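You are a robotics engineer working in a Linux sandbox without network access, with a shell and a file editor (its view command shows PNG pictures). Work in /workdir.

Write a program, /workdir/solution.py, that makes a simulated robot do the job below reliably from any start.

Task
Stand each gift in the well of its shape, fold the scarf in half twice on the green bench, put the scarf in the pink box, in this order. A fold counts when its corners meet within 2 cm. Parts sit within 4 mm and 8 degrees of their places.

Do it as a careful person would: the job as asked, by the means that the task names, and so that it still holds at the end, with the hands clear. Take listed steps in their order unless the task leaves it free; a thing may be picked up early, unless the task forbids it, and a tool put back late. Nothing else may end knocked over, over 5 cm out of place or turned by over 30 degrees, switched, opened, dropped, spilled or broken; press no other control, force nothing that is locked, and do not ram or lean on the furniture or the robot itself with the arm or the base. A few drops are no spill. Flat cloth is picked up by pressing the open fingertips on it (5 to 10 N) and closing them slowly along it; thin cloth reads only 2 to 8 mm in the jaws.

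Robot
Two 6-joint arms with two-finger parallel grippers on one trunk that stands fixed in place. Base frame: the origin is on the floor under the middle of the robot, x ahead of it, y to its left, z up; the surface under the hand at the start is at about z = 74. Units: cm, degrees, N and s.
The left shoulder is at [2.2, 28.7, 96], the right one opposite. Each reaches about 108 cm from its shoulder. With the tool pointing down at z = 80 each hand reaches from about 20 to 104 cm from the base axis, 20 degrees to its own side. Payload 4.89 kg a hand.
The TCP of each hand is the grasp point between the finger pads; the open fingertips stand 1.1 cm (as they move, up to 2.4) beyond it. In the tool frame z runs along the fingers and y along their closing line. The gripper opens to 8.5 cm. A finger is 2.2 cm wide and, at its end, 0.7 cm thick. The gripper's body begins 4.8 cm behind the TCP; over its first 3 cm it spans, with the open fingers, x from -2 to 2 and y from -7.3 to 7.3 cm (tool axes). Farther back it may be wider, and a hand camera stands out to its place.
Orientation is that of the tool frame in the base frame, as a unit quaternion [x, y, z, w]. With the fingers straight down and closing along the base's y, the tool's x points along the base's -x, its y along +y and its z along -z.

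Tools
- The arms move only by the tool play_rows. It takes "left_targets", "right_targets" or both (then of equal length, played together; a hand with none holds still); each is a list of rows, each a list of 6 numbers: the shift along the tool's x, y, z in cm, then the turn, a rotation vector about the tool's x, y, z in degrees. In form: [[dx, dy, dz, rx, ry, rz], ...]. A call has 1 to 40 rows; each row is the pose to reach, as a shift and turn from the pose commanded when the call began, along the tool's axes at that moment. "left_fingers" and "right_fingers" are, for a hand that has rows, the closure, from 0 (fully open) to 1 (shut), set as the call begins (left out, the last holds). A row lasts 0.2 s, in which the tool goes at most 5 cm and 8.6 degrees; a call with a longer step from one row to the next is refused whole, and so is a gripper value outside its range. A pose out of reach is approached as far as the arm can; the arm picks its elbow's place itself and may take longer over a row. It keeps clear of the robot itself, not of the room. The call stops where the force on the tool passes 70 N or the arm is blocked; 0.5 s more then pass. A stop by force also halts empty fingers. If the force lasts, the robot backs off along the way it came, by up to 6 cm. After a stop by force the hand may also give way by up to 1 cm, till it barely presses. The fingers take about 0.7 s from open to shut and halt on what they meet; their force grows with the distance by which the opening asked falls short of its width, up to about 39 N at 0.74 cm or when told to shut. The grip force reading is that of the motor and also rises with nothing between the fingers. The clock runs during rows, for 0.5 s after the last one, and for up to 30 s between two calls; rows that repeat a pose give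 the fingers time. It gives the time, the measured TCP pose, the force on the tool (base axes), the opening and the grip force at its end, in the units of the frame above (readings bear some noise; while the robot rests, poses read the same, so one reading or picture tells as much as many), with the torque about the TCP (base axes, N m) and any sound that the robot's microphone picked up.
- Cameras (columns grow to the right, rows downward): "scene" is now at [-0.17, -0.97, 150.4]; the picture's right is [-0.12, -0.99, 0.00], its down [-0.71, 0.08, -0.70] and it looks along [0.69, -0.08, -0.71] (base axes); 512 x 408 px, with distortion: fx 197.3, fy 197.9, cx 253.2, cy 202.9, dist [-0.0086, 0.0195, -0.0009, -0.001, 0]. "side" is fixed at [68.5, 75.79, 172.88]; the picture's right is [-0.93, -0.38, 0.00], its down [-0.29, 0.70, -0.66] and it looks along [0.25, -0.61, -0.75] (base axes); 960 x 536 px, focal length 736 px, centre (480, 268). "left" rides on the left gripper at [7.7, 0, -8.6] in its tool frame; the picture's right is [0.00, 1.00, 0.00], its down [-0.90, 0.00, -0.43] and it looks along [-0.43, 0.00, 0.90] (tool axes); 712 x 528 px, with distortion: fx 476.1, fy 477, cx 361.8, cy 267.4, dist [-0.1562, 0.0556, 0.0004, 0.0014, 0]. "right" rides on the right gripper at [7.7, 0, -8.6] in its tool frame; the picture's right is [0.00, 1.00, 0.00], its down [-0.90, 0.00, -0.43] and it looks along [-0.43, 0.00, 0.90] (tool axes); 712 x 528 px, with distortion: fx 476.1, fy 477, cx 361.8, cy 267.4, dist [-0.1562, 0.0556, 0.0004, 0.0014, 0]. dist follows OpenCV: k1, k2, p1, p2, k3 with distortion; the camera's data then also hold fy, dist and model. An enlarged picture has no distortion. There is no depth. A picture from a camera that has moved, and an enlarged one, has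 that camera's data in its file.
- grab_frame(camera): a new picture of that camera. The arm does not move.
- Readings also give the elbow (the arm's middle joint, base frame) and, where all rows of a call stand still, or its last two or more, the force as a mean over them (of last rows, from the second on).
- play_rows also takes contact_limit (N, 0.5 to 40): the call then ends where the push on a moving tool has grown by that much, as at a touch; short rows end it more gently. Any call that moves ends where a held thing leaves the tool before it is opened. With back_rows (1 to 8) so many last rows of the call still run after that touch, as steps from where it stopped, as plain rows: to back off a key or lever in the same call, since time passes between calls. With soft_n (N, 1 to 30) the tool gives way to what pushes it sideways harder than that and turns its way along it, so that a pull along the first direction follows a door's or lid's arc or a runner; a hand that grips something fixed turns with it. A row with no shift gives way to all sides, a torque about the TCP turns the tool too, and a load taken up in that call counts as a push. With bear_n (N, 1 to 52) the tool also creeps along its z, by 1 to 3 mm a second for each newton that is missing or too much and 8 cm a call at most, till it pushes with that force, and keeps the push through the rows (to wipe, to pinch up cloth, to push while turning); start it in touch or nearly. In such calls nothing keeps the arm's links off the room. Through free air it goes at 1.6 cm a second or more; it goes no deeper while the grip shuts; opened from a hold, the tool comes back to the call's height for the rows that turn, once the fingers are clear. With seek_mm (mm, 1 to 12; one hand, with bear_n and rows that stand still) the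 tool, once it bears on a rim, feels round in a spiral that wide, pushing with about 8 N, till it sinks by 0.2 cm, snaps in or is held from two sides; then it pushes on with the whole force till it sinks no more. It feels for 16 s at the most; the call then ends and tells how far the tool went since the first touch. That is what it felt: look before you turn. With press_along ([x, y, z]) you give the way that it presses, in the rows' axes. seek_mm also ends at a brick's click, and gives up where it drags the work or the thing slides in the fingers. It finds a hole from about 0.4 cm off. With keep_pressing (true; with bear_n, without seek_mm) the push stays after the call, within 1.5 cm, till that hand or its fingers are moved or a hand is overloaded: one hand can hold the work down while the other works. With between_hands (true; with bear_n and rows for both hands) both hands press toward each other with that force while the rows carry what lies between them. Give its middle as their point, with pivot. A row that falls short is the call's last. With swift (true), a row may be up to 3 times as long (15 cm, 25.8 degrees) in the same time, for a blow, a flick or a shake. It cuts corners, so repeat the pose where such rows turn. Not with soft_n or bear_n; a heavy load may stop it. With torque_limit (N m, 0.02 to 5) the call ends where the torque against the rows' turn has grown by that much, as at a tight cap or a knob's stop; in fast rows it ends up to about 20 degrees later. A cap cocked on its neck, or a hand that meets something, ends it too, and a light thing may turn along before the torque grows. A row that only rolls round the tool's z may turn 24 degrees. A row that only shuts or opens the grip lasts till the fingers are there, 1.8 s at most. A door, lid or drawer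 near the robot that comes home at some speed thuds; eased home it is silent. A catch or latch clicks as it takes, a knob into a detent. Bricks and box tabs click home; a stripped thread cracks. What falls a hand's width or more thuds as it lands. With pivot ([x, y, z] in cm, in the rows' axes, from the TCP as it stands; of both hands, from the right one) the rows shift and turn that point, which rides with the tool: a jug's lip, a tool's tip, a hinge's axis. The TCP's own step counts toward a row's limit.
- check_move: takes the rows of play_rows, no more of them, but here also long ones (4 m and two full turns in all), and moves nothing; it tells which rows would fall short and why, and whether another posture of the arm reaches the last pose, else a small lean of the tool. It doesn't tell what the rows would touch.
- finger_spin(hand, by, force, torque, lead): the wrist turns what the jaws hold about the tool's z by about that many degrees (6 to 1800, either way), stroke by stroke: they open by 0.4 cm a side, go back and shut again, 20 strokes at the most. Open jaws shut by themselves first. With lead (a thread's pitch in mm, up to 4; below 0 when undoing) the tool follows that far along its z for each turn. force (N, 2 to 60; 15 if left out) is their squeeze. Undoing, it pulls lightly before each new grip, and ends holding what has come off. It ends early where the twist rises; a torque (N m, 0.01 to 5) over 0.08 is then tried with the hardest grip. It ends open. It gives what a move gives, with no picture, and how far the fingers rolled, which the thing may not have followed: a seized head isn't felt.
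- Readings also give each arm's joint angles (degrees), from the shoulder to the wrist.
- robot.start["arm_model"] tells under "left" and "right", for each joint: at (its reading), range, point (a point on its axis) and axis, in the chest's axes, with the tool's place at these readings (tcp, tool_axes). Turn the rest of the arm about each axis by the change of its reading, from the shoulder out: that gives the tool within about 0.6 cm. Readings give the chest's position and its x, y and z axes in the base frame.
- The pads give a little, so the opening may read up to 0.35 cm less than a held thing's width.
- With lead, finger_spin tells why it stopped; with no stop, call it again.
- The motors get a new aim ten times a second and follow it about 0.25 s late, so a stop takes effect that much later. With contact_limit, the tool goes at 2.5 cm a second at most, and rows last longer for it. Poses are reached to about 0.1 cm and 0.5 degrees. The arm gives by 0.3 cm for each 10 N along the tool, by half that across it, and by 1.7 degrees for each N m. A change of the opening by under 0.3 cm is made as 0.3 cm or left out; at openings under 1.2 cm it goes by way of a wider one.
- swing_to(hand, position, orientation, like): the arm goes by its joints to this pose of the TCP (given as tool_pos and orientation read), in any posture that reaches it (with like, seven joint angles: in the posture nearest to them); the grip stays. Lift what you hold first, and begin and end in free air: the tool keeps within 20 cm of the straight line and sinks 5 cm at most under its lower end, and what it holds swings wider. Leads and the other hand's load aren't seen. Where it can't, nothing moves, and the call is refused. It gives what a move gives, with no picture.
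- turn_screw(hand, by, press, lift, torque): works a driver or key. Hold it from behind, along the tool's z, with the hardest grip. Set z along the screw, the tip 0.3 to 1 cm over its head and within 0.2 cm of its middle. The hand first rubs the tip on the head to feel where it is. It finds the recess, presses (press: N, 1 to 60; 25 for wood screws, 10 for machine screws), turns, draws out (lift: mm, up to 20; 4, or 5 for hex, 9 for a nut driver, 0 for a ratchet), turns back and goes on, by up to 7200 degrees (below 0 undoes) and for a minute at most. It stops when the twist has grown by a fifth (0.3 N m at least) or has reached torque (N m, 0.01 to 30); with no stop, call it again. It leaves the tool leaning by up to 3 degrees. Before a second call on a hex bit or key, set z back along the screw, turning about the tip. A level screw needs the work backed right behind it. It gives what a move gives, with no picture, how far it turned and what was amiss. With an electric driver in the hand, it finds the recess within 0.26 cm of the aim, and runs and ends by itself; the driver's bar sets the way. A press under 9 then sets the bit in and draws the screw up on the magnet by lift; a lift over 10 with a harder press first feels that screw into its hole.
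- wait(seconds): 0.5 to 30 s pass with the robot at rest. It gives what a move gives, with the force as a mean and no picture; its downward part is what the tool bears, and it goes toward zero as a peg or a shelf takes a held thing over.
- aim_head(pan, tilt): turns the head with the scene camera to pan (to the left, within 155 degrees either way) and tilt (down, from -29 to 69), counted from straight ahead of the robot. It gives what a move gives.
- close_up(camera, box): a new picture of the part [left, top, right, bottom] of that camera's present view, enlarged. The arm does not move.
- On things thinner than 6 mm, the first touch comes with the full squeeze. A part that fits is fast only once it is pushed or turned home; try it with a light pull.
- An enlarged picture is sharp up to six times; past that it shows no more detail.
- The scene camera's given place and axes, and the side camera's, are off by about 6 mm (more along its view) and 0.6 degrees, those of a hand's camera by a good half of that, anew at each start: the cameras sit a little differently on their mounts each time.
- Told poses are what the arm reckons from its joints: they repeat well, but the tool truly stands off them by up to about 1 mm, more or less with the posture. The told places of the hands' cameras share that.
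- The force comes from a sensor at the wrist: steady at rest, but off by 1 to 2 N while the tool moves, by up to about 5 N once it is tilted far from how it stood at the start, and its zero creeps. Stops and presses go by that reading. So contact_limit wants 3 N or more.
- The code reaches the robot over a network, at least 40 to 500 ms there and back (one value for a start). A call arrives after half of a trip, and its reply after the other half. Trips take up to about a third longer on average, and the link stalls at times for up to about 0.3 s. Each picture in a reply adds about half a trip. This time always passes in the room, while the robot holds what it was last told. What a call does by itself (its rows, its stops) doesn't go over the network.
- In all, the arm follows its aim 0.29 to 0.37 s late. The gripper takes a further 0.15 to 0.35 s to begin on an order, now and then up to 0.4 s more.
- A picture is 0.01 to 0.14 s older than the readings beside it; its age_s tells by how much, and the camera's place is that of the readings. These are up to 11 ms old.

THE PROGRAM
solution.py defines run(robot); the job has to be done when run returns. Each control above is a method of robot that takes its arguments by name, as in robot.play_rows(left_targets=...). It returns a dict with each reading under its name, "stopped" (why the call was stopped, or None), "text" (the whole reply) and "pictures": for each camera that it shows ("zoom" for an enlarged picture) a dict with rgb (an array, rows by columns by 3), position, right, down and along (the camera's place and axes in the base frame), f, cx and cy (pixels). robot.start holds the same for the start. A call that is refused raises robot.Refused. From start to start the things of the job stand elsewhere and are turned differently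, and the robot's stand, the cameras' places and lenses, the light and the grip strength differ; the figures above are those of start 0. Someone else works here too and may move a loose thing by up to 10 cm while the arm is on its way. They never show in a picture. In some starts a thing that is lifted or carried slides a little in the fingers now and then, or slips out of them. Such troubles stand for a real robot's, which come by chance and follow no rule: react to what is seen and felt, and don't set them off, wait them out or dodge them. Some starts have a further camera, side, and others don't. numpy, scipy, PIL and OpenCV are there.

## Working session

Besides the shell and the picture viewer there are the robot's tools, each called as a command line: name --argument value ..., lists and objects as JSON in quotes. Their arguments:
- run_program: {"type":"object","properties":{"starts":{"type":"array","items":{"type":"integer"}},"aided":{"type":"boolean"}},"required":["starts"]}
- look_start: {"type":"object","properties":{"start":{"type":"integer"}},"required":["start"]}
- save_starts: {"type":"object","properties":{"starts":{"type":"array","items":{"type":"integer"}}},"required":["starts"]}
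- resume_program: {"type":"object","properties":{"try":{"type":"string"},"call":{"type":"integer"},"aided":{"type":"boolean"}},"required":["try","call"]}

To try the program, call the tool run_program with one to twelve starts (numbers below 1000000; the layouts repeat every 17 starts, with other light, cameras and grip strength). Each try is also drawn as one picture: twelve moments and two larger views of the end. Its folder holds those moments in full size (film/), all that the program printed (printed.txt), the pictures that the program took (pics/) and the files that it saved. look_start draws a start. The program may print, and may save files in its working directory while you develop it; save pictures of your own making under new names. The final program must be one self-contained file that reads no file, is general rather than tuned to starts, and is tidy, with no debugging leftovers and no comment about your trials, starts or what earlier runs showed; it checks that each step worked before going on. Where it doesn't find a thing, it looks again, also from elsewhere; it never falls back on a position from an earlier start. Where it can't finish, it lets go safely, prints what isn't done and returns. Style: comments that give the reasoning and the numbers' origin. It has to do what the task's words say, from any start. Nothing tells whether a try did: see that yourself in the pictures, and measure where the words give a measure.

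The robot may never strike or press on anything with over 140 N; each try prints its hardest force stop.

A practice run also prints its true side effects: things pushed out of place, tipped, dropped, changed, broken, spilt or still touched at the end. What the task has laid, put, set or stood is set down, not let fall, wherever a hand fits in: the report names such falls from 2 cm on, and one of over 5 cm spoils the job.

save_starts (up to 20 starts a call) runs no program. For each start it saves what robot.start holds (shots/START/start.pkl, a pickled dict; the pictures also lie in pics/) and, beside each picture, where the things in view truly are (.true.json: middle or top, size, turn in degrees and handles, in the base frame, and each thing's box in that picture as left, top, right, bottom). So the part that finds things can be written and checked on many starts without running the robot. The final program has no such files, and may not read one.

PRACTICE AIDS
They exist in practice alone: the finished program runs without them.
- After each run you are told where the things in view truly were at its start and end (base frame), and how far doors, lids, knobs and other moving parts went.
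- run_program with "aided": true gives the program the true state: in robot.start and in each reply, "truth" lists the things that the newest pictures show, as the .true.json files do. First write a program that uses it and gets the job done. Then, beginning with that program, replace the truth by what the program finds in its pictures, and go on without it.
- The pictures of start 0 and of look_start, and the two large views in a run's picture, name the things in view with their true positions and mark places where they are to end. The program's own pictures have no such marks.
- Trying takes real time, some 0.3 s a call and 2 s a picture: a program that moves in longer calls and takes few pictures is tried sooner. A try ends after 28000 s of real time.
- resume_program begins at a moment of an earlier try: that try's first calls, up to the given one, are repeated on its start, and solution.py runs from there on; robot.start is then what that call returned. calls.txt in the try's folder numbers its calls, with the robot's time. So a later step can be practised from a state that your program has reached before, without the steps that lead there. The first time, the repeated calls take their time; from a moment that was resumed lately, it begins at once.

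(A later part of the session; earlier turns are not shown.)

run_program --starts '[4012,4013,4014,4015,4016,4017,4018,4019,4020,4021,4022,4023]'

```text
start 4012: the program ran to its end; ended at 550 s after 333 calls; force stops 0; side effects: none; picture: runs/082_start4012/film.png
truly, at the start (base frame, cm): ring box middle [64.5, -3.8, 75.5], turned -91.0 degrees; scent bottle middle [65.0, -12.4, 76.2], turned -100.0 degrees; pill box middle [63.1, 3.1, 75.2], turned -67.0 degrees; lipstick case middle [59.0, -5.2, 77.2], turned -105.0 degrees; scarf ring middle [64.1, -19.2, 75.2], turned -83.0 degrees; brooch box middle [61.7, -44.4, 75.4], turned 164.0 degrees; locket box middle [78.8, -44.8, 75.3], turned -104.0 degrees; scarf middle [84.3, 24.1, 74.1], its own corners [[65.8, 41.1, 74.0], [66.8, 5.9, 74.0], [102.8, 6.9, 74.0], [101.8, 42.3, 74.0]], 100% lying open; green bench top [92.8, -12.5, 74.0], turned -90.0 degrees; pink box top [84.0, -12.5, 74.4], turned -90.0 degrees; pink box middle [84.0, -18.5, 75.5], turned -90.0 degrees
truly, at the end (base frame, cm): ring box middle [92.7, -27.8, 76.7], turned -90.0 degrees; scent bottle middle [89.7, -33.1, 77.3], turned -90.0 degrees; pill box middle [86.8, -27.8, 76.4], turned -67.0 degrees; lipstick case middle [83.9, -33.3, 78.4], turned -90.0 degrees; scarf ring middle [81.1, -27.8, 76.4], turned -82.0 degrees; brooch box middle [78.1, -33.3, 76.5], turned -90.0 degrees; locket box middle [75.2, -27.8, 76.5], turned -89.0 degrees; scarf middle [83.6, -12.6, 74.8], its own corners [[92.1, -20.9, 74.5], [91.6, -21.0, 74.5], [91.1, -21.6, 74.6], [92.1, -21.4, 74.4]], 25% lying open; green bench top [92.8, -12.5, 74.0], turned -90.0 degrees; pink box top [84.0, -12.5, 74.4], turned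 -90.0 degrees; ink pad lid middle [35.0, -66.3, 79.4], turned to -0.0 degrees (shut 0.0, open 175.0); ink pad middle [35.0, -66.4, 78.6], turned -180.0 degrees; folded teal t-shirt middle [78.6, 68.0, 79.2], turned -91.0 degrees; lot card middle [17.0, -67.0, 78.0], turned -176.0 degrees; folded teal t-shirt middle [79.3, 67.4, 77.1], turned -89.0 degrees; rubber stamp middle [37.0, -85.0, 81.9], turned -170.0 degrees
truly, parts that move: ink pad lid turns from 0 (shut) to 175 (open) degrees: -0 at the start, -0 to -0 on the way, -0 at the end

start 4013: the program ran to its end; ended at 513 s after 328 calls; force stops 0; side effects: none; picture: runs/082_start4013/film.png
truly, at the start (base frame, cm): ring box middle [62.0, -3.7, 75.5], turned 144.0 degrees; scent bottle middle [60.1, -14.9, 76.2], turned -123.0 degrees; pill box middle [65.7, -15.7, 75.2], turned 114.0 degrees; lipstick case middle [64.2, -24.0, 77.2], turned 21.0 degrees; scarf ring middle [66.7, -38.5, 75.2], turned -24.0 degrees; brooch box middle [78.7, -48.3, 75.4], turned -71.0 degrees; locket box middle [63.7, -32.2, 75.3], turned -20.0 degrees; scarf middle [78.0, 26.6, 74.1], its own corners [[57.7, 41.4, 74.0], [62.6, 6.6, 74.0], [98.3, 11.5, 74.0], [93.3, 46.7, 74.0]], 100% lying open; green bench top [92.7, -12.5, 74.0], turned -90.0 degrees; pink box top [84.0, -12.5, 74.4], turned -90.0 degrees; pink box middle [84.0, -18.5, 75.5], turned -90.0 degrees; ink pad lid middle [35.0, -66.3, 79.4], turned to -0.0 degrees (shut 0.0, open 175.0); ink pad middle [35.0, -66.4, 78.6], turned -180.0 degrees
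truly, at the end (base frame, cm): ring box middle [92.7, -27.8, 76.7], turned -179.0 degrees; scent bottle middle [89.8, -33.3, 77.3], turned 91.0 degrees; pill box middle [86.9, -27.8, 76.4], turned 114.0 degrees; lipstick case middle [83.9, -33.2, 78.4], turned 1.0 degrees; scarf ring middle [81.0, -27.9, 76.4], turned -23.0 degrees; brooch box middle [78.2, -33.2, 76.5], turned -150.0 degrees; locket box middle [75.3, -27.9, 76.5], turned -93.0 degrees; scarf middle [83.5, -12.7, 74.9], its own corners [[92.1, -20.7, 74.4], [92.1, -20.8, 74.5], [91.6, -21.6, 74.7], [92.0, -21.0, 74.4]], 25% lying open; green bench top [92.7, -12.5, 74.0], turned -90.0 degrees; pink box top [84.0, -12.5, 74.4], turned -90.0 degrees; ink pad lid middle [35.0, -66.3, 79.4], turned to -0.0 degrees (shut 0.0, open 175.0); ink pad middle [35.0, -66.4, 78.6], turned -180.0 degrees; folded teal t-shirt middle [78.6, 68.0, 79.2], turned -91.0 degrees; lot card middle [17.0, -67.0, 78.0], turned -176.0 degrees; folded teal t-shirt middle [79.3, 67.4, 77.1], turned -89.0 degrees; rubber stamp middle [37.0, -85.0, 81.9], turned -170.0 degrees
truly, parts that move: ink pad lid turns from 0 (shut) to 175 (open) degrees: -0 at the start, -0 to -0 on the way, -0 at the end

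start 4014: the program ran to its end; ended at 555 s after 348 calls; force stops 0; side effects: none; picture: runs/082_start4014/film.png
truly, at the start (base frame, cm): ring box middle [65.0, -48.8, 75.5], turned -170.0 degrees; scent bottle middle [80.0, -67.4, 76.2], turned -59.0 degrees; pill box middle [66.0, -25.0, 75.2], turned -168.0 degrees; lipstick case middle [61.2, -33.4, 77.2], turned 146.0 degrees; scarf ring middle [66.1, -18.8, 75.2], turned -141.0 degrees; brooch box middle [64.8, -70.1, 75.4], turned -99.0 degrees; locket box middle [67.5, -59.5, 75.3], turned 179.0 degrees; scarf middle [82.0, 6.3, 74.1], its own corners [[61.7, 21.1, 74.0], [66.6, -13.7, 74.0], [102.3, -8.7, 74.0], [97.3, 26.4, 74.0]], 100% lying open; green bench top [92.7, -32.5, 74.0], turned -90.0 degrees; pink box top [84.0, -32.5, 74.4], turned -90.0 degrees; pink box middle [84.0, -38.5, 75.5], turned -90.0 degrees
truly, at the end (base frame, cm): ring box middle [92.7, -47.8, 76.7], turned -180.0 degrees; scent bottle middle [89.8, -53.3, 77.3], turned -90.0 degrees; pill box middle [86.9, -47.9, 76.4], turned -170.0 degrees; lipstick case middle [84.0, -53.2, 78.4], turned -180.0 degrees; scarf ring middle [81.1, -47.9, 76.4], turned -103.0 degrees; brooch box middle [78.2, -53.3, 76.5], turned 150.0 degrees; locket box middle [75.3, -47.8, 76.5], turned 86.0 degrees; scarf middle [83.9, -32.4, 74.9], its own corners [[91.9, -40.8, 74.7], [91.8, -40.5, 74.7], [91.2, -41.3, 74.8], [91.9, -41.1, 74.4]], 25% lying open; green bench top [92.7, -32.5, 74.0], turned -90.0 degrees; pink box top [84.0, -32.5, 74.4], turned -90.0 degrees; folded teal t-shirt middle [78.6, 48.0, 79.2], turned -91.0 degrees; folded teal t-shirt middle [79.3, 47.4, 77.1], turned -89.0 degrees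; folded teal t-shirt middle [79.2, 47.7, 75.0], turned -89.0 degrees
truly, parts that move: ink pad lid turns from 0 (shut) to 175 (open) degrees: -0 at the start, -0 to -0 on the way, -0 at the end
Trying again, as the jaws do not read the width of the scarf ring.

start 4015: the program ran to its end; ended at 1577 s after 1033 calls; force stops 0; side effects: none; picture: runs/082_start4015/film.png
truly, at the start (base frame, cm): ring box middle [68.6, -27.8, 75.5], turned -161.0 degrees; scent bottle middle [68.8, -18.6, 76.2], turned 99.0 degrees; pill box middle [66.8, -12.3, 75.2], turned 74.0 degrees; lipstick case middle [89.1, -63.3, 77.2], turned -77.0 degrees; scarf ring middle [81.7, -55.9, 75.2], turned 116.0 degrees; brooch box middle [76.6, -67.1, 75.4], turned 72.0 degrees; locket box middle [67.1, -51.1, 75.3], turned -157.0 degrees; scarf middle [91.5, 10.9, 74.1], its own corners [[71.7, 26.4, 74.0], [75.4, -8.6, 74.0], [111.3, -4.9, 74.0], [107.5, 30.4, 74.0]], 100% lying open; green bench top [97.7, -27.5, 74.0], turned -90.0 degrees; pink box top [89.0, -27.5, 74.4], turned -90.0 degrees; pink box middle [89.0, -33.5, 75.5], turned -90.0 degrees
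truly, at the end (base frame, cm): ring box middle [97.5, -41.4, 76.7], turned 180.0 degrees; scent bottle middle [94.8, -46.9, 77.3], turned 90.0 degrees; pill box middle [91.9, -41.4, 76.4], turned 71.0 degrees; lipstick case middle [88.9, -46.8, 78.4], turned -90.0 degrees; scarf ring middle [86.1, -41.5, 76.4], turned 113.0 degrees; brooch box middle [83.2, -46.8, 76.5], turned -30.0 degrees; locket box middle [80.3, -41.4, 76.5], turned 89.0 degrees; scarf middle [88.8, -26.2, 74.9], its own corners [[97.3, -34.7, 74.5], [96.3, -34.3, 74.5], [96.1, -35.0, 74.6], [97.2, -35.2, 74.4]], 25% lying open; green bench top [97.7, -27.5, 74.0], turned -90.0 degrees; pink box top [89.0, -26.1, 74.4], turned -90.0 degrees; ink pad lid middle [40.0, -81.3, 79.4], turned to -0.0 degrees (shut 0.0, open 175.0); ink pad middle [40.0, -81.4, 78.6], turned 180.0 degrees; folded teal t-shirt middle [83.6, 52.9, 79.2], turned -91.0 degrees; folded teal t-shirt middle [84.4, 52.3, 77.1], turned -89.0 degrees; folded teal t-shirt middle [84.2, 52.7, 75.0], turned -89.0 degrees
truly, parts that move: ink pad lid turns from 0 (shut) to 175 (open) degrees: -0 at the start, -0 to -0 on the way, -0 at the end
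Trying again, as a move was stopped: stopped in row 5 (right hand): the held thing left the tool; the commanded pose is now the measured one.
Trying again, as a move was stopped: stopped in row 4 (right hand): the held thing left the tool; the commanded pose is now the measured one.
Trying again, as the lipstick case did not go into its well.
Trying again, as the lipstick case did not go into its well.
Trying again, as the lipstick case did not go into its well.
Trying again, as a move was stopped: stopped in row 15 (right hand): the held thing left the tool; the commanded pose is now the measured one.
Trying again, as the lipstick case did not go into its well.
Trying again, as the lipstick case did not go into its well.
Trying again, as the lipstick case did not go into its well.
Trying again, as the lipstick case did not go into its well.

start 4016: the program ran to its end; ended at 538 s after 355 calls; force stops 0; side effects: none; picture: runs/082_start4016/film.png
truly, at the start (base frame, cm): ring box middle [65.6, -23.2, 75.5], turned 67.0 degrees; scent bottle middle [67.1, -36.7, 76.2], turned 130.0 degrees; pill box middle [64.3, -13.8, 75.2], turned -26.0 degrees; lipstick case middle [60.9, -54.1, 77.2], turned 68.0 degrees; scarf ring middle [67.7, -56.6, 75.2], turned -68.0 degrees; brooch box middle [62.6, -47.5, 75.4], turned 69.0 degrees; locket box middle [66.1, -30.1, 75.3], turned -21.0 degrees; scarf middle [84.4, 13.3, 74.1], its own corners [[65.1, 29.3, 74.0], [67.8, -5.7, 74.0], [103.7, -3.0, 74.0], [101.0, 32.3, 74.0]], 100% lying open; green bench top [92.7, -22.5, 74.0], turned -90.0 degrees; pink box top [84.0, -22.5, 74.4], turned -90.0 degrees; pink box middle [84.0, -28.5, 75.5], turned -90.0 degrees; ink pad lid middle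 [35.0, -76.3, 79.4], turned to -0.0 degrees (shut 0.0, open 175.0); ink pad middle [35.0, -76.4, 78.6], turned 180.0 degrees
truly, at the end (base frame, cm): ring box middle [92.7, -37.8, 76.7], turned 90.0 degrees; scent bottle middle [89.8, -43.2, 77.3], turned -90.0 degrees; pill box middle [86.9, -37.8, 76.4], turned -28.0 degrees; lipstick case middle [83.9, -43.2, 78.4], turned 90.0 degrees; scarf ring middle [81.1, -37.8, 76.4], turned -68.0 degrees; brooch box middle [78.3, -43.3, 76.5], turned -151.0 degrees; locket box middle [75.3, -37.9, 76.5], turned 90.0 degrees; scarf middle [83.5, -22.5, 74.9], its own corners [[91.9, -30.7, 74.5], [92.0, -30.3, 74.8], [91.5, -31.4, 75.2], [91.9, -30.9, 74.4]], 25% lying open; green bench top [92.7, -22.5, 74.0], turned -90.0 degrees; pink box top [84.0, -22.5, 74.4], turned -90.0 degrees; ink pad lid middle [35.0, -76.3, 79.4], turned to -0.0 degrees (shut 0.0, open 175.0); ink pad middle [35.0, -76.4, 78.6], turned 180.0 degrees; folded teal t-shirt middle [78.6, 57.9, 79.2], turned -91.0 degrees; folded teal t-shirt middle [79.4, 57.3, 77.1], turned -89.0 degrees; folded teal t-shirt middle [79.2, 57.7, 75.0], turned -89.0 degrees
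truly, parts that move: ink pad lid turns from 0 (shut) to 175 (open) degrees: -0 at the start, -0 to -0 on the way, -0 at the end
Trying again, as the jaws do not read the width of the pill box.

start 4017: the program ran to its end; ended at 519 s after 335 calls; force stops 0; side effects: none; picture: runs/082_start4017/film.png
truly, at the start (base frame, cm): ring box middle [66.8, -6.8, 75.5], turned -90.0 degrees; scent bottle middle [64.0, 1.1, 76.2], turned 151.0 degrees; pill box middle [63.1, -13.2, 75.2], turned -101.0 degrees; lipstick case middle [73.5, -41.6, 77.2], turned -36.0 degrees; scarf ring middle [59.8, -5.3, 75.2], turned 21.0 degrees; brooch box middle [63.8, -32.4, 75.4], turned 65.0 degrees; locket box middle [66.8, -24.5, 75.3], turned -112.0 degrees; scarf middle [77.8, 24.3, 74.1], its own corners [[57.8, 39.4, 74.0], [62.1, 4.5, 74.0], [97.8, 8.9, 74.0], [93.5, 44.1, 74.0]], 100% lying open; green bench top [92.7, -12.5, 74.0], turned -90.0 degrees; pink box top [84.0, -12.5, 74.4], turned -90.0 degrees; pink box middle [84.0, -18.5, 75.5], turned -90.0 degrees
truly, at the end (base frame, cm): ring box middle [92.7, -27.8, 76.7], turned -90.0 degrees; scent bottle middle [89.8, -33.3, 77.3], turned -90.0 degrees; pill box middle [86.9, -27.9, 76.4], turned -101.0 degrees; lipstick case middle [83.9, -33.3, 78.4], turned 0.0 degrees; scarf ring middle [81.1, -27.9, 76.4], turned 22.0 degrees; brooch box middle [78.2, -33.4, 76.5], turned 150.0 degrees; locket box middle [75.3, -27.9, 76.5], turned -90.0 degrees; scarf middle [83.9, -12.7, 74.8], its own corners [[92.4, -21.1, 74.5], [92.1, -20.5, 75.2], [92.0, -21.2, 75.6], [92.4, -21.5, 74.4]], 26% lying open; green bench top [92.7, -12.5, 74.0], turned -90.0 degrees; pink box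 top [84.0, -12.5, 74.4], turned -90.0 degrees; ink pad lid middle [35.0, -66.3, 79.4], turned to -0.0 degrees (shut 0.0, open 175.0); ink pad middle [35.0, -66.4, 78.6], turned 180.0 degrees; folded teal t-shirt middle [78.6, 67.9, 79.2], turned -91.0 degrees; lot card middle [17.0, -67.0, 78.0], turned -176.0 degrees; folded teal t-shirt middle [79.4, 67.3, 77.1], turned -89.0 degrees; rubber stamp middle [37.0, -85.0, 81.9], turned -170.0 degrees
truly, parts that move: ink pad lid turns from 0 (shut) to 175 (open) degrees: -0 at the start, -0 to -0 on the way, -0 at the end
Trying again, as the ring box is not where it was seen.

start 4018: the program ran to its end; ended at 497 s after 324 calls; force stops 0; side effects: none; picture: runs/082_start4018/film.png
truly, at the start (base frame, cm): ring box middle [65.3, -10.7, 75.5], turned 174.0 degrees; scent bottle middle [70.2, -31.9, 76.2], turned -101.0 degrees; pill box middle [67.3, 0.8, 75.2], turned -22.0 degrees; lipstick case middle [85.9, -52.0, 77.2], turned -56.0 degrees; scarf ring middle [71.1, -17.8, 75.2], turned -174.0 degrees; brooch box middle [69.2, -24.6, 75.4], turned -159.0 degrees; locket box middle [71.6, -12.8, 75.3], turned 158.0 degrees; scarf middle [90.9, 19.1, 74.1], its own corners [[72.3, 35.9, 74.0], [73.5, 0.8, 74.0], [109.5, 2.0, 74.0], [108.3, 37.4, 74.0]], 100% lying open; green bench top [97.7, -17.5, 74.0], turned -90.0 degrees; pink box top [89.0, -17.5, 74.4], turned -90.0 degrees; pink box middle [89.0, -23.5, 75.5], turned -90.0 degrees
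truly, at the end (base frame, cm): ring box middle [97.7, -32.9, 76.7], turned -180.0 degrees; scent bottle middle [94.9, -38.3, 77.3], turned -90.0 degrees; pill box middle [91.9, -32.8, 76.4], turned -22.0 degrees; lipstick case middle [88.9, -38.2, 78.4], turned -90.0 degrees; scarf ring middle [86.1, -32.8, 76.4], turned 158.0 degrees; brooch box middle [83.2, -38.3, 76.5], turned -90.0 degrees; locket box middle [80.3, -32.9, 76.5], turned -89.0 degrees; scarf middle [88.6, -17.6, 74.7], its own corners [[96.4, -26.2, 74.5], [96.9, -25.5, 74.5], [96.4, -26.5, 74.5], [97.2, -26.2, 74.4]], 25% lying open; green bench top [97.7, -17.5, 74.0], turned -90.0 degrees; pink box top [89.0, -17.5, 74.4], turned -90.0 degrees; ink pad lid middle [40.0, -71.3, 79.4], turned to -0.0 degrees (shut 0.0, open 175.0); ink pad middle [40.0, -71.4, 78.6], turned 180.0 degrees; lot card middle [22.0, -72.0, 78.0], turned -176.0 degrees; folded teal t-shirt middle [83.6, 62.9, 79.2], turned -91.0 degrees
truly, parts that move: ink pad lid turns from 0 (shut) to 175 (open) degrees: -0 at the start, -0 to -0 on the way, -0 at the end

start 4019: the program ran to its end; ended at 472 s after 317 calls; force stops 0; side effects: none; picture: runs/082_start4019/film.png
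truly, at the start (base frame, cm): ring box middle [60.8, -14.6, 75.5], turned -74.0 degrees; scent bottle middle [64.6, -46.4, 76.2], turned 46.0 degrees; pill box middle [64.0, -3.5, 75.2], turned 1.0 degrees; lipstick case middle [75.6, -52.6, 77.2], turned -64.0 degrees; scarf ring middle [66.5, -15.7, 75.2], turned 20.0 degrees; brooch box middle [81.5, -49.6, 75.4], turned -109.0 degrees; locket box middle [59.4, -30.5, 75.3], turned 130.0 degrees; scarf middle [85.1, 19.9, 74.1], its own corners [[66.5, 36.7, 74.0], [67.7, 1.6, 74.0], [103.7, 2.8, 74.0], [102.5, 38.2, 74.0]], 100% lying open; green bench top [92.7, -17.5, 74.0], turned -90.0 degrees; pink box top [84.0, -17.5, 74.4], turned -90.0 degrees; pink box middle [84.0, -23.5, 75.5], turned -90.0 degrees
truly, at the end (base frame, cm): ring box middle [92.7, -32.8, 76.7], turned -89.0 degrees; scent bottle middle [89.8, -38.3, 77.3], turned -90.0 degrees; pill box middle [86.9, -32.8, 76.4], turned 1.0 degrees; lipstick case middle [84.0, -38.2, 78.4], turned -90.0 degrees; scarf ring middle [81.1, -32.9, 76.4], turned 22.0 degrees; brooch box middle [78.1, -38.2, 76.5], turned 149.0 degrees; locket box middle [75.3, -32.9, 76.5], turned 92.0 degrees; scarf middle [83.5, -17.5, 74.9], its own corners [[92.1, -25.7, 74.5], [91.3, -25.8, 74.5], [91.3, -26.2, 74.6], [91.3, -26.5, 74.4]], 25% lying open; green bench top [92.7, -17.5, 74.0], turned -90.0 degrees; pink box top [84.0, -17.5, 74.4], turned -90.0 degrees; ink pad lid middle [35.0, -71.3, 79.4], turned to -0.0 degrees (shut 0.0, open 175.0); ink pad middle [35.0, -71.4, 78.6], turned 180.0 degrees; folded teal t-shirt middle [78.6, 62.9, 79.2], turned -91.0 degrees; folded teal t-shirt middle [79.4, 62.3, 77.1], turned -89.0 degrees; folded teal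 t-shirt middle [79.2, 62.7, 75.0], turned -89.0 degrees
truly, parts that move: ink pad lid turns from 0 (shut) to 175 (open) degrees: -0 at the start, -0 to -0 on the way, -0 at the end

start 4020: the program ran to its end; ended at 586 s after 347 calls; force stops 0; side effects: none; picture: runs/082_start4020/film.png
truly, at the start (base frame, cm): ring box middle [60.8, -26.5, 75.5], turned -117.0 degrees; scent bottle middle [66.5, -27.3, 76.2], turned -60.0 degrees; pill box middle [68.7, -19.9, 75.2], turned -176.0 degrees; lipstick case middle [66.9, -61.2, 77.2], turned 118.0 degrees; scarf ring middle [68.2, -46.7, 75.2], turned -15.0 degrees; brooch box middle [61.6, -49.8, 75.4], turned 92.0 degrees; locket box middle [63.2, -39.5, 75.3], turned -157.0 degrees; scarf middle [84.9, 6.7, 74.1], its own corners [[64.2, 20.9, 74.0], [70.1, -13.7, 74.0], [105.6, -7.8, 74.0], [99.7, 27.2, 74.0]], 100% lying open; green bench top [92.8, -32.5, 74.0], turned -90.0 degrees; pink box top [84.0, -32.5, 74.4], turned -90.0 degrees; pink box middle [84.0, -38.5, 75.5], turned -90.0 degrees
truly, at the end (base frame, cm): ring box middle [92.8, -47.9, 76.7], turned -90.0 degrees; scent bottle middle [89.9, -53.3, 77.3], turned -90.0 degrees; pill box middle [86.9, -47.9, 76.4], turned -176.0 degrees; lipstick case middle [83.9, -53.3, 78.4], turned 90.0 degrees; scarf ring middle [81.1, -47.9, 76.4], turned -23.0 degrees; brooch box middle [78.3, -53.1, 76.5], turned 30.0 degrees; locket box middle [75.3, -47.9, 76.5], turned 91.0 degrees; scarf middle [83.9, -32.5, 74.9], its own corners [[92.4, -40.6, 74.9], [91.8, -40.8, 74.9], [91.6, -41.3, 74.9], [92.4, -41.1, 74.5]], 25% lying open; green bench top [92.8, -32.5, 74.0], turned -90.0 degrees; pink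 box top [84.0, -32.5, 74.4], turned -90.0 degrees; folded teal t-shirt middle [78.6, 48.0, 79.2], turned -91.0 degrees; folded teal t-shirt middle [79.3, 47.4, 77.1], turned -89.0 degrees; folded teal t-shirt middle [79.2, 47.7, 75.0], turned -89.0 degrees
truly, parts that move: ink pad lid turns from 0 (shut) to 175 (open) degrees: -0 at the start, -0 to -0 on the way, -0 at the end
Trying again, as the brooch box is not where it was seen.

start 4021: the program ran to its end; ended at 600 s after 309 calls; force stops 0; side effects: none; picture: runs/082_start4021/film.png
truly, at the start (base frame, cm): ring box middle [64.4, -18.1, 75.5], turned 174.0 degrees; scent bottle middle [62.9, -38.3, 76.2], turned -13.0 degrees; pill box middle [60.9, -6.5, 75.2], turned 173.0 degrees; lipstick case middle [61.5, -26.1, 77.2], turned 100.0 degrees; scarf ring middle [65.7, -13.0, 75.2], turned 19.0 degrees; brooch box middle [74.1, -57.4, 75.4], turned -96.0 degrees; locket box middle [67.9, -24.7, 75.3], turned -169.0 degrees; scarf middle [85.7, 11.8, 74.1], its own corners [[65.5, 26.7, 74.0], [70.2, -8.1, 74.0], [105.9, -3.4, 74.0], [101.1, 31.8, 74.0]], 100% lying open; green bench top [92.8, -22.5, 74.0], turned -90.0 degrees; pink box top [84.0, -22.5, 74.4], turned -90.0 degrees; pink box middle [84.0, -28.5, 75.5], turned -90.0 degrees
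truly, at the end (base frame, cm): ring box middle [92.8, -37.7, 76.7], turned 90.0 degrees; scent bottle middle [89.9, -43.3, 77.3], turned -90.0 degrees; pill box middle [86.9, -37.8, 76.4], turned 173.0 degrees; lipstick case middle [84.0, -43.2, 78.4], turned 90.0 degrees; scarf ring middle [81.1, -37.8, 76.4], turned 21.0 degrees; brooch box middle [78.3, -43.2, 76.5], turned 150.0 degrees; locket box middle [75.3, -37.8, 76.5], turned 93.0 degrees; scarf middle [83.7, -22.9, 74.8], its own corners [[91.7, -31.7, 74.4], [91.8, -31.4, 74.5], [90.8, -31.9, 74.5], [91.5, -32.1, 74.4]], 24% lying open; green bench top [92.8, -22.5, 74.0], turned -90.0 degrees; pink box top [84.0, -22.5, 74.4], turned -90.0 degrees; ink pad lid middle [35.0, -76.3, 79.4], turned to -0.0 degrees (shut 0.0, open 175.0); ink pad middle [35.0, -76.4, 78.6], turned -180.0 degrees; folded teal t-shirt middle [78.6, 58.0, 79.2], turned -91.0 degrees; folded teal t-shirt middle [79.3, 57.4, 77.1], turned -89.0 degrees; folded teal t-shirt middle [79.2, 57.7, 75.0], turned -89.0 degrees
truly, parts that move: ink pad lid turns from 0 (shut) to 175 (open) degrees: -0 at the start, -0 to -0 on the way, -0 at the end

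start 4022: the program ran to its end; ended at 522 s after 313 calls; force stops 0; side effects: none; picture: runs/082_start4022/film.png
truly, at the start (base frame, cm): ring box middle [61.2, -0.5, 75.5], turned 143.0 degrees; scent bottle middle [61.1, -33.9, 76.2], turned -116.0 degrees; pill box middle [64.8, -16.1, 75.2], turned -84.0 degrees; lipstick case middle [84.1, -49.3, 77.2], turned -84.0 degrees; scarf ring middle [65.1, -22.4, 75.2], turned -97.0 degrees; brooch box middle [73.0, -52.2, 75.4], turned -157.0 degrees; locket box middle [67.2, -31.1, 75.3], turned -58.0 degrees; scarf middle [85.4, 20.4, 74.1], its own corners [[65.2, 35.3, 74.0], [69.9, 0.5, 74.0], [105.6, 5.2, 74.0], [100.8, 40.4, 74.0]], 100% lying open; green bench top [92.8, -17.5, 74.0], turned -90.0 degrees; pink box top [84.0, -17.5, 74.4], turned -90.0 degrees; pink box middle [84.0, -23.5, 75.5], turned -90.0 degrees
truly, at the end (base frame, cm): ring box middle [92.8, -32.8, 76.7], turned -180.0 degrees; scent bottle middle [89.7, -38.1, 77.3], turned -90.0 degrees; pill box middle [86.9, -32.9, 76.4], turned -84.0 degrees; lipstick case middle [84.0, -38.3, 78.4], turned -90.0 degrees; scarf ring middle [81.1, -32.8, 76.4], turned -97.0 degrees; brooch box middle [78.2, -38.1, 76.5], turned -90.0 degrees; locket box middle [75.3, -32.7, 76.5], turned 88.0 degrees; scarf middle [83.7, -17.5, 74.9], its own corners [[91.5, -26.5, 74.4], [91.9, -25.5, 74.5], [90.6, -26.3, 75.3], [91.4, -26.6, 74.4]], 24% lying open; green bench top [92.8, -17.5, 74.0], turned -90.0 degrees; pink box top [84.0, -17.5, 74.4], turned -90.0 degrees; ink pad lid middle [35.0, -71.3, 79.4], turned to -0.0 degrees (shut 0.0, open 175.0); ink pad middle [35.0, -71.4, 78.6], turned -180.0 degrees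; folded teal t-shirt middle [78.6, 63.0, 79.2], turned -91.0 degrees; folded teal t-shirt middle [79.3, 62.4, 77.1], turned -89.0 degrees; folded teal t-shirt middle [79.2, 62.7, 75.0], turned -89.0 degrees
truly, parts that move: ink pad lid turns from 0 (shut) to 175 (open) degrees: -0 at the start, -0 to -0 on the way, -0 at the end

start 4023: the program ran to its end; ended at 462 s after 303 calls; force stops 0; side effects: none; picture: runs/082_start4023/film.png
truly, at the start (base frame, cm): ring box middle [68.0, -0.1, 75.5], turned 142.0 degrees; scent bottle middle [61.1, -19.2, 76.2], turned -167.0 degrees; pill box middle [61.9, 0.2, 75.2], turned 5.0 degrees; lipstick case middle [65.5, -32.1, 77.2], turned 15.0 degrees; scarf ring middle [63.2, -12.4, 75.2], turned 40.0 degrees; brooch box middle [63.7, -26.6, 75.4], turned 39.0 degrees; locket box middle [69.8, -51.5, 75.3], turned -26.0 degrees; scarf middle [80.5, 26.1, 74.1], its own corners [[61.0, 41.8, 74.0], [64.2, 6.8, 74.0], [100.0, 10.1, 74.0], [96.8, 45.4, 74.0]], 100% lying open; green bench top [92.7, -12.5, 74.0], turned -90.0 degrees; pink box top [84.0, -12.5, 74.4], turned -90.0 degrees; pink box middle [84.0, -18.5, 75.5], turned -90.0 degrees
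truly, at the end (base frame, cm): ring box middle [92.7, -27.8, 76.7], turned 180.0 degrees; scent bottle middle [89.8, -33.1, 77.3], turned -90.0 degrees; pill box middle [86.9, -27.9, 76.4], turned 5.0 degrees; lipstick case middle [84.0, -33.3, 78.4], turned 0.0 degrees; scarf ring middle [81.1, -27.8, 76.4], turned 40.0 degrees; brooch box middle [78.2, -33.2, 76.5], turned -151.0 degrees; locket box middle [75.2, -27.8, 76.5], turned 88.0 degrees; scarf middle [83.6, -12.8, 74.9], its own corners [[92.2, -20.9, 74.5], [91.5, -21.1, 74.5], [91.3, -21.7, 74.7], [91.5, -21.4, 74.4]], 24% lying open; green bench top [92.7, -12.5, 74.0], turned -90.0 degrees; pink box top [84.0, -12.5, 74.4], turned -90.0 degrees; ink pad lid middle [35.0, -66.3, 79.4], turned to -0.0 degrees (shut 0.0, open 175.0); ink pad middle [35.0, -66.4, 78.6], turned 180.0 degrees; folded teal t-shirt middle [78.6, 67.9, 79.2], turned -91.0 degrees; lot card middle [17.0, -67.0, 78.0], turned -176.0 degrees; folded teal t-shirt middle [79.4, 67.3, 77.1], turned -89.0 degrees; rubber stamp middle [37.0, -85.0, 81.9], turned -170.0 degrees
truly, parts that move: ink pad lid turns from 0 (shut) to 175 (open) degrees: -0 at the start, -0 to -0 on the way, -0 at the end
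```

```bash
cd /workdir && ls runs/082_start4015 && ls runs/082_start4015/pics | wc -l && cat runs/082_start4015/printed.txt | head -30; head -5 runs/082_start4015/calls.txt; cat src/e_place.py
```

```text
calls.txt
film
film.png
pics
printed.txt
solution.py
330
Trying again, as a move was stopped: stopped in row 5 (right hand): the held thing left the tool; the commanded pose is now the measured one.
Trying again, as a move was stopped: stopped in row 4 (right hand): the held thing left the tool; the commanded pose is now the measured one.
Trying again, as the lipstick case did not go into its well.
Trying again, as the lipstick case did not go into its well.
Trying again, as the lipstick case did not go into its well.
Trying again, as a move was stopped: stopped in row 15 (right hand): the held thing left the tool; the commanded pose is now the measured one.
Trying again, as the lipstick case did not go into its well.
Trying again, as the lipstick case did not go into its well.
Trying again, as the lipstick case did not go into its well.
Trying again, as the lipstick case did not go into its well.
1 3.6 s play_rows
2 4.0 s check_move
3 6.4 s play_rows
4 6.6 s grab_frame
5 7.0 s check_move


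# ---------------------------------------------------------------- step 1: the gifts go into their wells

HAND = "right"
LEVEL_WAYS = np.array([[1.0, 0, 0], [0, 1.0, 0]])
SURE = 0.42         # edge support; from near, a gift gets 0.5 or more and any other gift's shape under 0.4
# Places to look at, in the box's frame: before it and at the wells' end first, then all round it.
LOOKOUTS = [(x, y, 0) for x, y in ((-13, 8), (-8, -30), (-17, -12), (6, -34), (-10, 34), (-10, -55), (18, -20), (14, 30))]
LEANS = (-60, 30)   # beyond these the wrist or the camera would meet the bench


class GiftPlacer:
    def __init__(self, station):
        self.station, self.arms = station, station.arms
        self.loose = {}             # gift: where it stands on the bench
        self.fallen = {}            # gift: how it lies
        self.colours = {}           # gift: how it looks in this light
        self.seated = []

    def well(self, gift):
        return self.station.box * Pose([*WELLS[gift.name][0], WELL_FLOOR])

    def stands(self):
        return {**self.loose, **self.fallen, **{gift: self.well(gift) for gift in self.seated}}

    def obstacles(self, but):
        """Points on the box's rim and on the other gifts."""
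        box = self.station.box
        points = [box.apply(along_outline(rectangle(*np.subtract(BOX_SIZE, wall)), BOX_RIM, 0.5)[0]) for wall in (0, 0.5)]
        return np.vstack(points + [pose.apply(gift.hull) for gift, pose in self.stands().items() if gift is not but])

    # ---- finding

    def sightings(self, view, around):
        """Tries each gift that is still out at each odd spot of the bench in this picture: (score, gift, pose, view)."""
        bench_tint, box = self.station.bench_tint(view), self.station.box

        def by_box(point):
            return (np.abs(box.inv().apply(point)[:2]) < np.array(BOX_SIZE) / 2 + 0.9).all()

        for spot in itertools.filterfalse(by_box, odd_spots(view, plan_grid(around + 2 * UP, (22, 32), 0.25))):
            for gift in GIFTS:
                if gift not in self.seated and gift not in self.fallen:
                    guess = Pose(spot).at_height(box.p[2])
                    pose, support = fit_gift(view, gift, guess, 1.5 * LEVEL_WAYS, UP, gift.period / 2)
                    score = support - 0.5 * max(0, tint_error(view, gift, pose, bench_tint) - 0.1)
                    if score > SURE and not by_box(pose.p):
                        yield score, gift, pose, view

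    def search(self):
        """Looks over the bench, from one place after another, till every gift is accounted for."""
        known, found = dict(self.loose), []
        for place in self.station.box.apply(LOOKOUTS):
            if len(self.stands()) == len(GIFTS):
                return
            with contextlib.suppress(Trouble):          # a place out of reach is left out
                found += self.sightings(self.station.look_at(place + [4, 0, 0], 36, 20), place)
            self.loose = dict(known)
            for _, gift, pose, view in sorted(found, key=lambda sighting: -sighting[0]):
                taken = any(np.linalg.norm(pose.p - other.p) <= 2.5 for other in self.stands().values())
                if gift not in self.loose and not taken:
                    self.loose[gift], self.colours[gift] = pose, colours_of(view, gift, pose)
                    note("  found", gift.name, pose.p, round(_, 2), err(gift, pose))

    def locate(self, gift, near):
        """Finds a gift that has fallen or been moved, however it lies: first near this point, then round about."""
        others = np.array([pose.p for pose in self.stands().values()]).reshape(-1, 3)
        for shift in ((0, 0), (-14, 0), (0, -18), (0, 18), (12, 0)):
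            point = np.array([*(near[:2] + shift), self.station.level + 2.5])
            with contextlib.suppress(Trouble):
                for _ in range(2):      # once more if it is at the edge of the pictures
                    views, looked_at = self.station.look_round(point), point
                    layer = plan_grid(np.array([*point[:2], self.station.level]), (13, 15), 0.4).reshape(-1, 3)
                    grid = np.vstack([layer + z * UP for z in np.arange(1.0, 4.5, 0.4)])
                    grid = grid[cdist(grid[:, :2], others[:, :2]).min(1, initial=np.inf) > 2.0]
                    point, score = best_blob(views, self.colours[gift], grid)
                    if np.linalg.norm(point - looked_at) < 6:
                        break
                pose, support = fit_stray(views, gift, point)
                note("  stray", gift.name, round(float(score), 2), round(support, 2), pose.p, round(pose.tilt), err(gift, pose))
                if min(score, support) > 0.38 and score + support > 0.86:       # the gift itself gets 0.93 or more in all
                    return pose
        raise Trouble(f"the {gift.name} is lost")

    # ---- planning

    def grip_poses(self, gift, stand, width, ways, lean, spare, obstacles):
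        """The hand's poses round a gift that stands there, roomiest first: (room, pose)."""
        tips = stand.p + (gift.grip_height + 1.1 * np.sin(np.radians(lean))) * UP       # a finger is 2.2 cm wide
        poses = [tips_at(tips, fingers_down(wrap(stand.yaw + way - 90, 180), lean), width) for way in ways]
        rated = [(min(hand_clearance(pose, width + spare, obstacles), 0.8), pose) for pose in poses]
        return sorted(rated, key=lambda entry: abs(wrap(entry[1].yaw - 180)) / 1000 - entry[0])

    def grips(self, gift):
        """The ways to take a gift to its well, best first: (merit, width, pose at the bench, pose at the well)."""
        obstacles, options = self.obstacles(gift), []
        for rank, (width, ways) in enumerate(gift.grips):
            for lean in (0, 16):        # leaning, the hand reaches 4 cm farther
                room, pick = self.grip_poses(gift, self.loose[gift], width, ways, lean, 1.4, obstacles)[0]
                for room_there, put in self.grip_poses(gift, self.well(gift), width, ways, lean, 0.8, obstacles)[:3]:
                    options.append((min(room, room_there + 0.3, 0.6) - 0.35 * rank - 0.005 * lean, width, pick, put))
        return sorted(options, key=lambda option: -option[0])

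    def best_grip(self, gift):
        for _, width, pick, put in self.grips(gift):
            if self.arms.reaches(HAND, [put + [2, 0, 6]]) and self.arms.reaches(HAND, [pick + [1, 0, 6]]):
                return width, pick, put
        raise Trouble(f"the {gift.name} or its well is out of reach")

    def route(self, gift, start, goal):
        """The foot's way from start to goal: as low as things allow, so that a gift that slips has not far to fall."""
        box, level = self.station.box, self.station.level
        lid = box.apply(plan_grid(BOX_RIM * UP, np.array(BOX_SIZE) / 2 - 1, 2.0).reshape(-1, 3))
        obstacles = np.vstack([self.obstacles(gift), lid])
        shares = np.linspace(0, 1, max(3, int(np.linalg.norm(goal - start) / 1.2)))[:, None]
        routes = []
        for bulge in (0, 3, -3, 6, -6, 10, -10):
            way = start + shares * (goal - start) + bulge * np.sin(np.pi * shares) * unit(np.cross(goal - start, UP))
            # The gift and the fingers round it take up 3.8 cm to each side; 1.3 cm leaves room for a slide in the jaws.
            over = obstacles[:, 2] + 1.3 - np.maximum(cdist(way[:, :2], obstacles[:, :2]) - 3.8, 0)
            way[:, 2] = np.maximum(over.max(1), level + 1.5)
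            if way[:, 0].min() > min(start[0], goal[0]) - 0.5:          # never out toward the bench's edge
                routes.append((way[:, 2].mean() + way[:, 2].max() + 0.05 * abs(bulge), way))
        return min(routes, key=lambda route: route[0])[1]

    # ---- handling

    def approach(self, gift):
        """Hovers over the gift and makes sure of its place. Returns the grip."""
        for _ in range(3):
            width, pick, _ = self.best_grip(gift)
            self.station.travel(HAND, pick.at_height(self.station.level + 10), width + 1.4)
            view, was = self.station.look(), self.loose.pop(gift)
            pose, support = fit_gift(view, gift, was, 1.5 * LEVEL_WAYS, UP, gift.period / 2)
            note("  hover", gift.name, round(support, 2), pose.p - was.p, err(gift, pose))
            if support < SURE:
                raise Trouble(f"the {gift.name} is not where it was seen")
            self.loose[gift], self.colours[gift] = pose, colours_of(view, gift, pose)
            if np.linalg.norm(pose.p - was.p) < 0.8:
                break
        return self.best_grip(gift)

    def pick_up(self, gift, width, pick):
        """Grips the gift. Returns its pose in the hand, as the camera sees it."""
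        self.arms.go({HAND: [pick.at_height(self.arms.pose(HAND).p[2])] * 2}, opening=width + 1.4)
        stand = self.loose.pop(gift)
        if self.arms.move({HAND: [pick]}, step=1, contact_limit=6):
            raise Trouble(f"the fingers met something on their way round the {gift.name}")
        self.arms.settle(HAND, pick)
        self.arms.set_jaws([HAND], width - 1.2)         # 0.74 cm short of its width gives the full grip
        view = self.station.look()
        hand = self.station.hand_in(view)
        # The jaws centre and square it better than the camera could tell; only its place along them is left to see.
        held = pick.inv() * stand
        pose, _ = fit_gift(view, gift, (hand * held).at_height(stand.p[2]), [0.8 * heading(hand.yaw)], UP, 0)
        held = hand.inv() * pose
        note("  grip", self.arms.opening(HAND), round(_, 2), held.p, err(gift, pose))
        if not -0.4 < self.arms.opening(HAND) - width < 0.25:
            raise Trouble(f"the jaws do not read the width of the {gift.name}")
        return held

    def carry(self, gift, held, put):
        """Takes the gift to over the place where it stands when the hand is at `put`."""
        here = self.arms.pose(HAND)
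        way = self.route(gift, (here * held).p, (put * held).p)
        twist = (put.r * here.r.inv()).as_rotvec()
        poses = []
        for point, share in zip(way, np.linspace(0, 1, len(way))):
            rotation = Rotation.from_rotvec(twist * share) * here.r
            poses.append(Pose(point - rotation.apply(held.p), rotation))
        self.arms.go({HAND: poses[:1] * 3 + poses + poses[-1:] * 2}, step=2)

    def slid(self, gift, held):
        """The gift's pose in the hand now; one that slides does so downward, as its weight pulls it."""
        view = self.station.look()
        hand = self.station.hand_in(view)
        pose, _ = fit_gift(view, gift, hand * held + -0.6 * UP, [0.9 * UP], UP, 0)
        drop = (hand * held).p[2] - pose.p[2]
        note("  slid", round(drop, 2), round(_, 2), err(gift, pose))
        return hand.inv() * pose if drop > 0.2 else held

    def lower_into(self, put):
        """Lowers the gift; if it lands on the rim, 1 cm high, tries again a little to each side. Tells if it went in."""
        ahead, aside = heading(put.yaw), heading(put.yaw + 90)
        for x, y in ((0, 0), (0.13, 0), (-0.13, 0), (0, 0.12), (0, -0.12), (0.28, 0), (-0.28, 0), (0.45, 0), (-0.45, 0)):
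            aim = put + (x * ahead + y * aside)
            above = aim + 1.5 * UP
            self.arms.go({HAND: [self.arms.pose(HAND).at_height(above.p[2]), above, above]}, step=1)
            self.arms.settle(HAND, above)
            stopped = self.arms.move({HAND: [aim + -0.8 * UP]}, step=0.2, contact_limit=4)
            note("  in", x, y, bool(stopped), self.arms.pose(HAND).p - put.p, self.arms.now["right_wrist_force"])
            if "left the tool" in (stopped or ""):
                raise Trouble("a gift slipped out over its well")
            if self.arms.pose(HAND).p[2] < put.p[2] + 0.4:
                return True
        return False

    def let_go(self):
        """Opens the jaws a little and draws them straight up."""
        self.arms.set_jaws([HAND], min(self.arms.opening(HAND) + 0.8, FULL_OPENING))
        here = self.arms.pose(HAND)
        top = here.at_height(max(here.p[2], self.station.level + 10.5))
        self.arms.move({HAND: [here + 1.5 * UP, top, top, top]}, step=2)

    def set_down(self):
        """Lowers whatever the jaws still hold till it rests on something, and lets go."""
        if self.arms.grips_gift(HAND):
            self.arms.move({HAND: [self.arms.pose(HAND).at_height(self.station.level + 1)]}, step=0.4, contact_limit=4)
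        self.let_go()

    def shows_in_well(self, view, gift):
        """A quick check from above. On the rim it would stand 1 cm higher, to the slanting camera a shift of 0.5 cm."""
        well = self.well(gift)
        pose, support = fit_gift(view, gift.in_well(), well, LEVEL_WAYS, UP, 20 if gift.period else 0)
        note("  sits", gift.name, round(support, 2), pose.p - well.p, round(pose.yaw - well.yaw, 1), err(gift, pose))
        return support > SURE and np.linalg.norm(pose.p - well.p) < 0.32

    def sits_in_well(self, views, gift):
        """The check from several sides: a perched gift fits 0.3 cm higher or more, an empty well's rim 0.5 cm lower."""
        shifts, part = cube(0.6, 9), gift.in_well()
        support = np.mean([edge_support(view, *part.edges(self.well(gift), view), shifts, 0.1) for view in views], 0)
        note("  final", gift.name, round(support.max(), 2), shifts[support.argmax()])
        return support.max() > SURE and np.linalg.norm(shifts[support.argmax()] + 0.08 * UP) < 0.33

    def place(self, gift):
        width, pick, put = self.approach(gift)
        note(gift.name, "t", self.arms.now["clock"], width, round(wrap(pick.yaw - 180)), round(wrap(put.yaw - 180)))
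        held = self.pick_up(gift, width, pick)
        well, yaw = self.well(gift), (put * held).yaw
        well = Pose(well.p, turn("z", yaw - (wrap(yaw - well.yaw, gift.period) if gift.period else 0)))
        self.carry(gift, held, well * held.inv())
        held = self.slid(gift, held)
        if not self.lower_into(well * held.inv()):
            self.carry(gift, held, self.arms.pose(HAND) + (self.free_spots(gift)[0] - (self.arms.pose(HAND) * held).p))
            raise Trouble(f"the {gift.name} did not go into its well")
        self.let_go()
        if not self.shows_in_well(self.station.look(), gift):
            raise Trouble(f"the {gift.name} does not sit in its well")
        self.seated.append(gift)

    # ---- when a gift has fallen

    def free_spots(self, gift):
        """Places on the bench 8 cm from the box, before it and at the wells' end; the roomiest first."""
        box = self.station.box
        spots = along_outline(rectangle(*np.add(BOX_SIZE, 16)), 0, 3)[0]
        spots = box.apply(spots[(spots[:, 0] < 0) & (spots[:, 1] < 8)])
        room = cdist(spots[:, :2], self.obstacles(gift)[:, :2]).min(1)
        return spots[np.argsort(np.linalg.norm(spots - box.apply([-20, -26, 0]), axis=1) / 30 - np.minimum(room, 8))]

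    def regrips(self, gift, pose):
        """The ways to take a gift that lies so and to turn it toward upright, by leaning the hand one way, then the other.

        Each is (merit, width, the hand's pose, its lean for setting the gift down).
        """
        axis, middle, obstacles = pose.r.apply(UP), pose.apply(gift.middle), self.obstacles(gift)
        for yaw, lean in itertools.product(range(-90, 91, 15), range(LEANS[0], LEANS[1] + 1, 15)):
            closing, rotation = heading(yaw + 90), fingers_down(yaw, lean)
            width, askew = np.ptp(pose.apply(gift.hull) @ closing), abs(axis @ closing)
            tips = rotation.apply([[x, y * (width / 2 + 1.1), 0] for x in (-1.1, 1.1) for y in (-1, 1)])
            depths = [middle + depth * rotation.apply(UP) for depth in (0.9, 0.6, 0.3, 0.0, -0.3)]
            depths = [point for point in depths if ((point + tips)[:, 2] > self.station.ground(point + tips) + 0.2).all()]
            if 0.35 < askew < 0.94 or not depths:       # the jaws square it only from within 20 degrees
                continue
            pick = tips_at(depths[0], rotation, width)
            merit = (4 * min(hand_clearance(pick, width + 1.4, obstacles), 0.4) - abs(lean) / 300
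                     - min(abs(width - size) for size, _ in gift.grips) * (askew < 0.5) - 0.05 * width)
            if askew > 0.5:             # held by its ends it can only be taken to where there is more room
                yield merit - 1.3, width, pick, lean
                continue
            tilt = np.degrees(np.arctan2(-axis @ heading(yaw), axis[2]))
            for rest, loss in ((0, 0), (90, 1), (-90, 1)):
                needed = lean + wrap(rest - tilt)
                if abs(needed - np.clip(needed, *LEANS)) < 8:       # it rights itself from so much
                    yield merit - loss - askew - abs(needed) / 300, width, pick, np.clip(needed, *LEANS)

    def plan_turn(self, gift, pose):
        """The best regrip that the arm can reach, with the hand's pose for setting the gift down on a free spot."""
        obstacles, spots, high = self.obstacles(gift), self.free_spots(gift), self.station.level + 12.5
        for _, width, pick, lean in sorted(self.regrips(gift, pose), key=lambda regrip: -regrip[0])[:40]:
            if not self.arms.reaches(HAND, [pick.at_height(high), pick]):
                continue
            held, puts = pick.inv() * pose, []
            for (rank, spot), yaw in itertools.product(enumerate(spots[:8]), range(-90, 91, 45)):
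                turned = Pose(r=fingers_down(yaw, lean)) * held
                under = [*turned.apply(gift.middle)[:2], turned.apply(gift.hull)[:, 2].min()]
                put = Pose(spot - under, fingers_down(yaw, lean))
                if hand_clearance(put, width + 0.8, obstacles) > 0.8:
                    # One that is left lying had best point its top at the robot: so it cannot roll to the bench's edge.
                    puts.append((turned.r.apply(UP)[0] + abs(yaw) / 500 + rank / 20, put))
            for _, put in sorted(puts, key=lambda entry: entry[0])[:10]:
                if self.arms.reaches(HAND, [pick.at_height(high), put.at_height(high), put]):
                    note("  turn", round(width, 1), round(wrap(pick.yaw - 180)), round(180 - pick.tilt), "->", put.p, round(wrap(put.yaw - 180)), round(lean))
                    return width, pick, put, high
        raise Trouble(f"the fallen {gift.name} cannot be reached")

    def turn_up(self, gift, pose):
        """Takes the gift to a free spot of the bench, turning it on the way. Returns that spot."""
        width, pick, put, high = self.plan_turn(gift, pose)
        self.station.travel(HAND, pick.at_height(high), min(width + 1.4, FULL_OPENING))
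        self.arms.go({HAND: [pick + 4 * UP] * 2}, step=2)
        self.arms.move({HAND: [pick] * 2}, step=0.5, contact_limit=5)
        if self.arms.pose(HAND).p[2] > pick.p[2] + 0.8:
            raise Trouble(f"the fingers met something on their way round the {gift.name}")
        self.arms.set_jaws([HAND], 0.6)
        note("  regrip", self.arms.opening(HAND), self.arms.pose(HAND).p - pick.p)
        if not self.arms.grips_gift(HAND):
            raise Trouble(f"the jaws missed the {gift.name}")
        self.arms.go({HAND: [pick.at_height(high)] * 3 + [put.at_height(high)] * 2 + [put + 1.5 * UP] * 2}, step=2.5)
        self.arms.move({HAND: [put + -1.0 * UP]}, step=0.3, contact_limit=4)
        self.let_go()
        return put.p

    def recover(self, gift, near):
        """Finds the gift again and stands it on the bench; one that is upside down takes two turns."""
        for _ in range(6):
            self.fallen.pop(gift, None)
            pose = self.locate(gift, near)
            foot, level = pose.apply(gift.middle) - gift.middle, self.station.level
            on_bench = self.station.ground(pose.apply(gift.hull)).max() == level
            at_well = np.linalg.norm(foot - self.well(gift).p) < 0.7
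            if at_well and self.sits_in_well(self.station.look_round(foot + UP), gift):
                self.seated.append(gift)
                return
            if pose.tilt < 12 and on_bench and foot[2] < level + 1:
                self.loose[gift] = Pose(foot, turn("z", pose.yaw)).at_height(level)
                return
            self.fallen[gift], near = pose, foot
            if on_bench and self.loose:         # there is more room for turning it once the others are gone
                return
            try:
                near = self.turn_up(gift, pose)
            except Trouble as trouble:
                note("TROUBLE", trouble)
                report(trouble)
                near = self.arms.pose(HAND).p if self.arms.asked[HAND] < 1 else near
                self.set_down()
        raise Trouble(f"the {gift.name} could not be stood up again")

    # ---- the whole step

    def place_all(self):
        for _ in range(len(GIFTS) + 8):
            self.search()
            if self.loose:
                # The list's order puts the tall ones last; one that is hemmed in waits till its neighbours are gone.
                gift = max(filter(self.loose.get, GIFTS), key=lambda gift: min(self.grips(gift)[0][0], 0.4))
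                try:
                    self.place(gift)
                    continue
                except Trouble as trouble:
                    note("TROUBLE", trouble)
                    report(trouble)
                    near = self.loose.pop(gift, self.arms.pose(HAND)).p
                    self.set_down()
                    self.station.follow_box()
            elif self.fallen:
                gift, pose = self.fallen.popitem()
                near = pose.p
            else:
                return
            try:
                self.recover(gift, near)
            except Trouble as trouble:          # a later round may yet find it, or have room for it
                note("TROUBLE", trouble)
                report(trouble)

    def run(self):
        self.place_all()
        views = self.station.look_round(self.station.box.apply(INSERT))
        for gift in [gift for gift in self.seated if not self.sits_in_well(views, gift)]:
            self.seated.remove(gift)
            self.fallen[gift] = self.well(gift)
        self.place_all()
        note("END", self.arms.now["clock"])
        if len(self.seated) < len(GIFTS):
            raise Trouble("not in its well: " + ", ".join(gift.name for gift in GIFTS if gift not in self.seated))
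```

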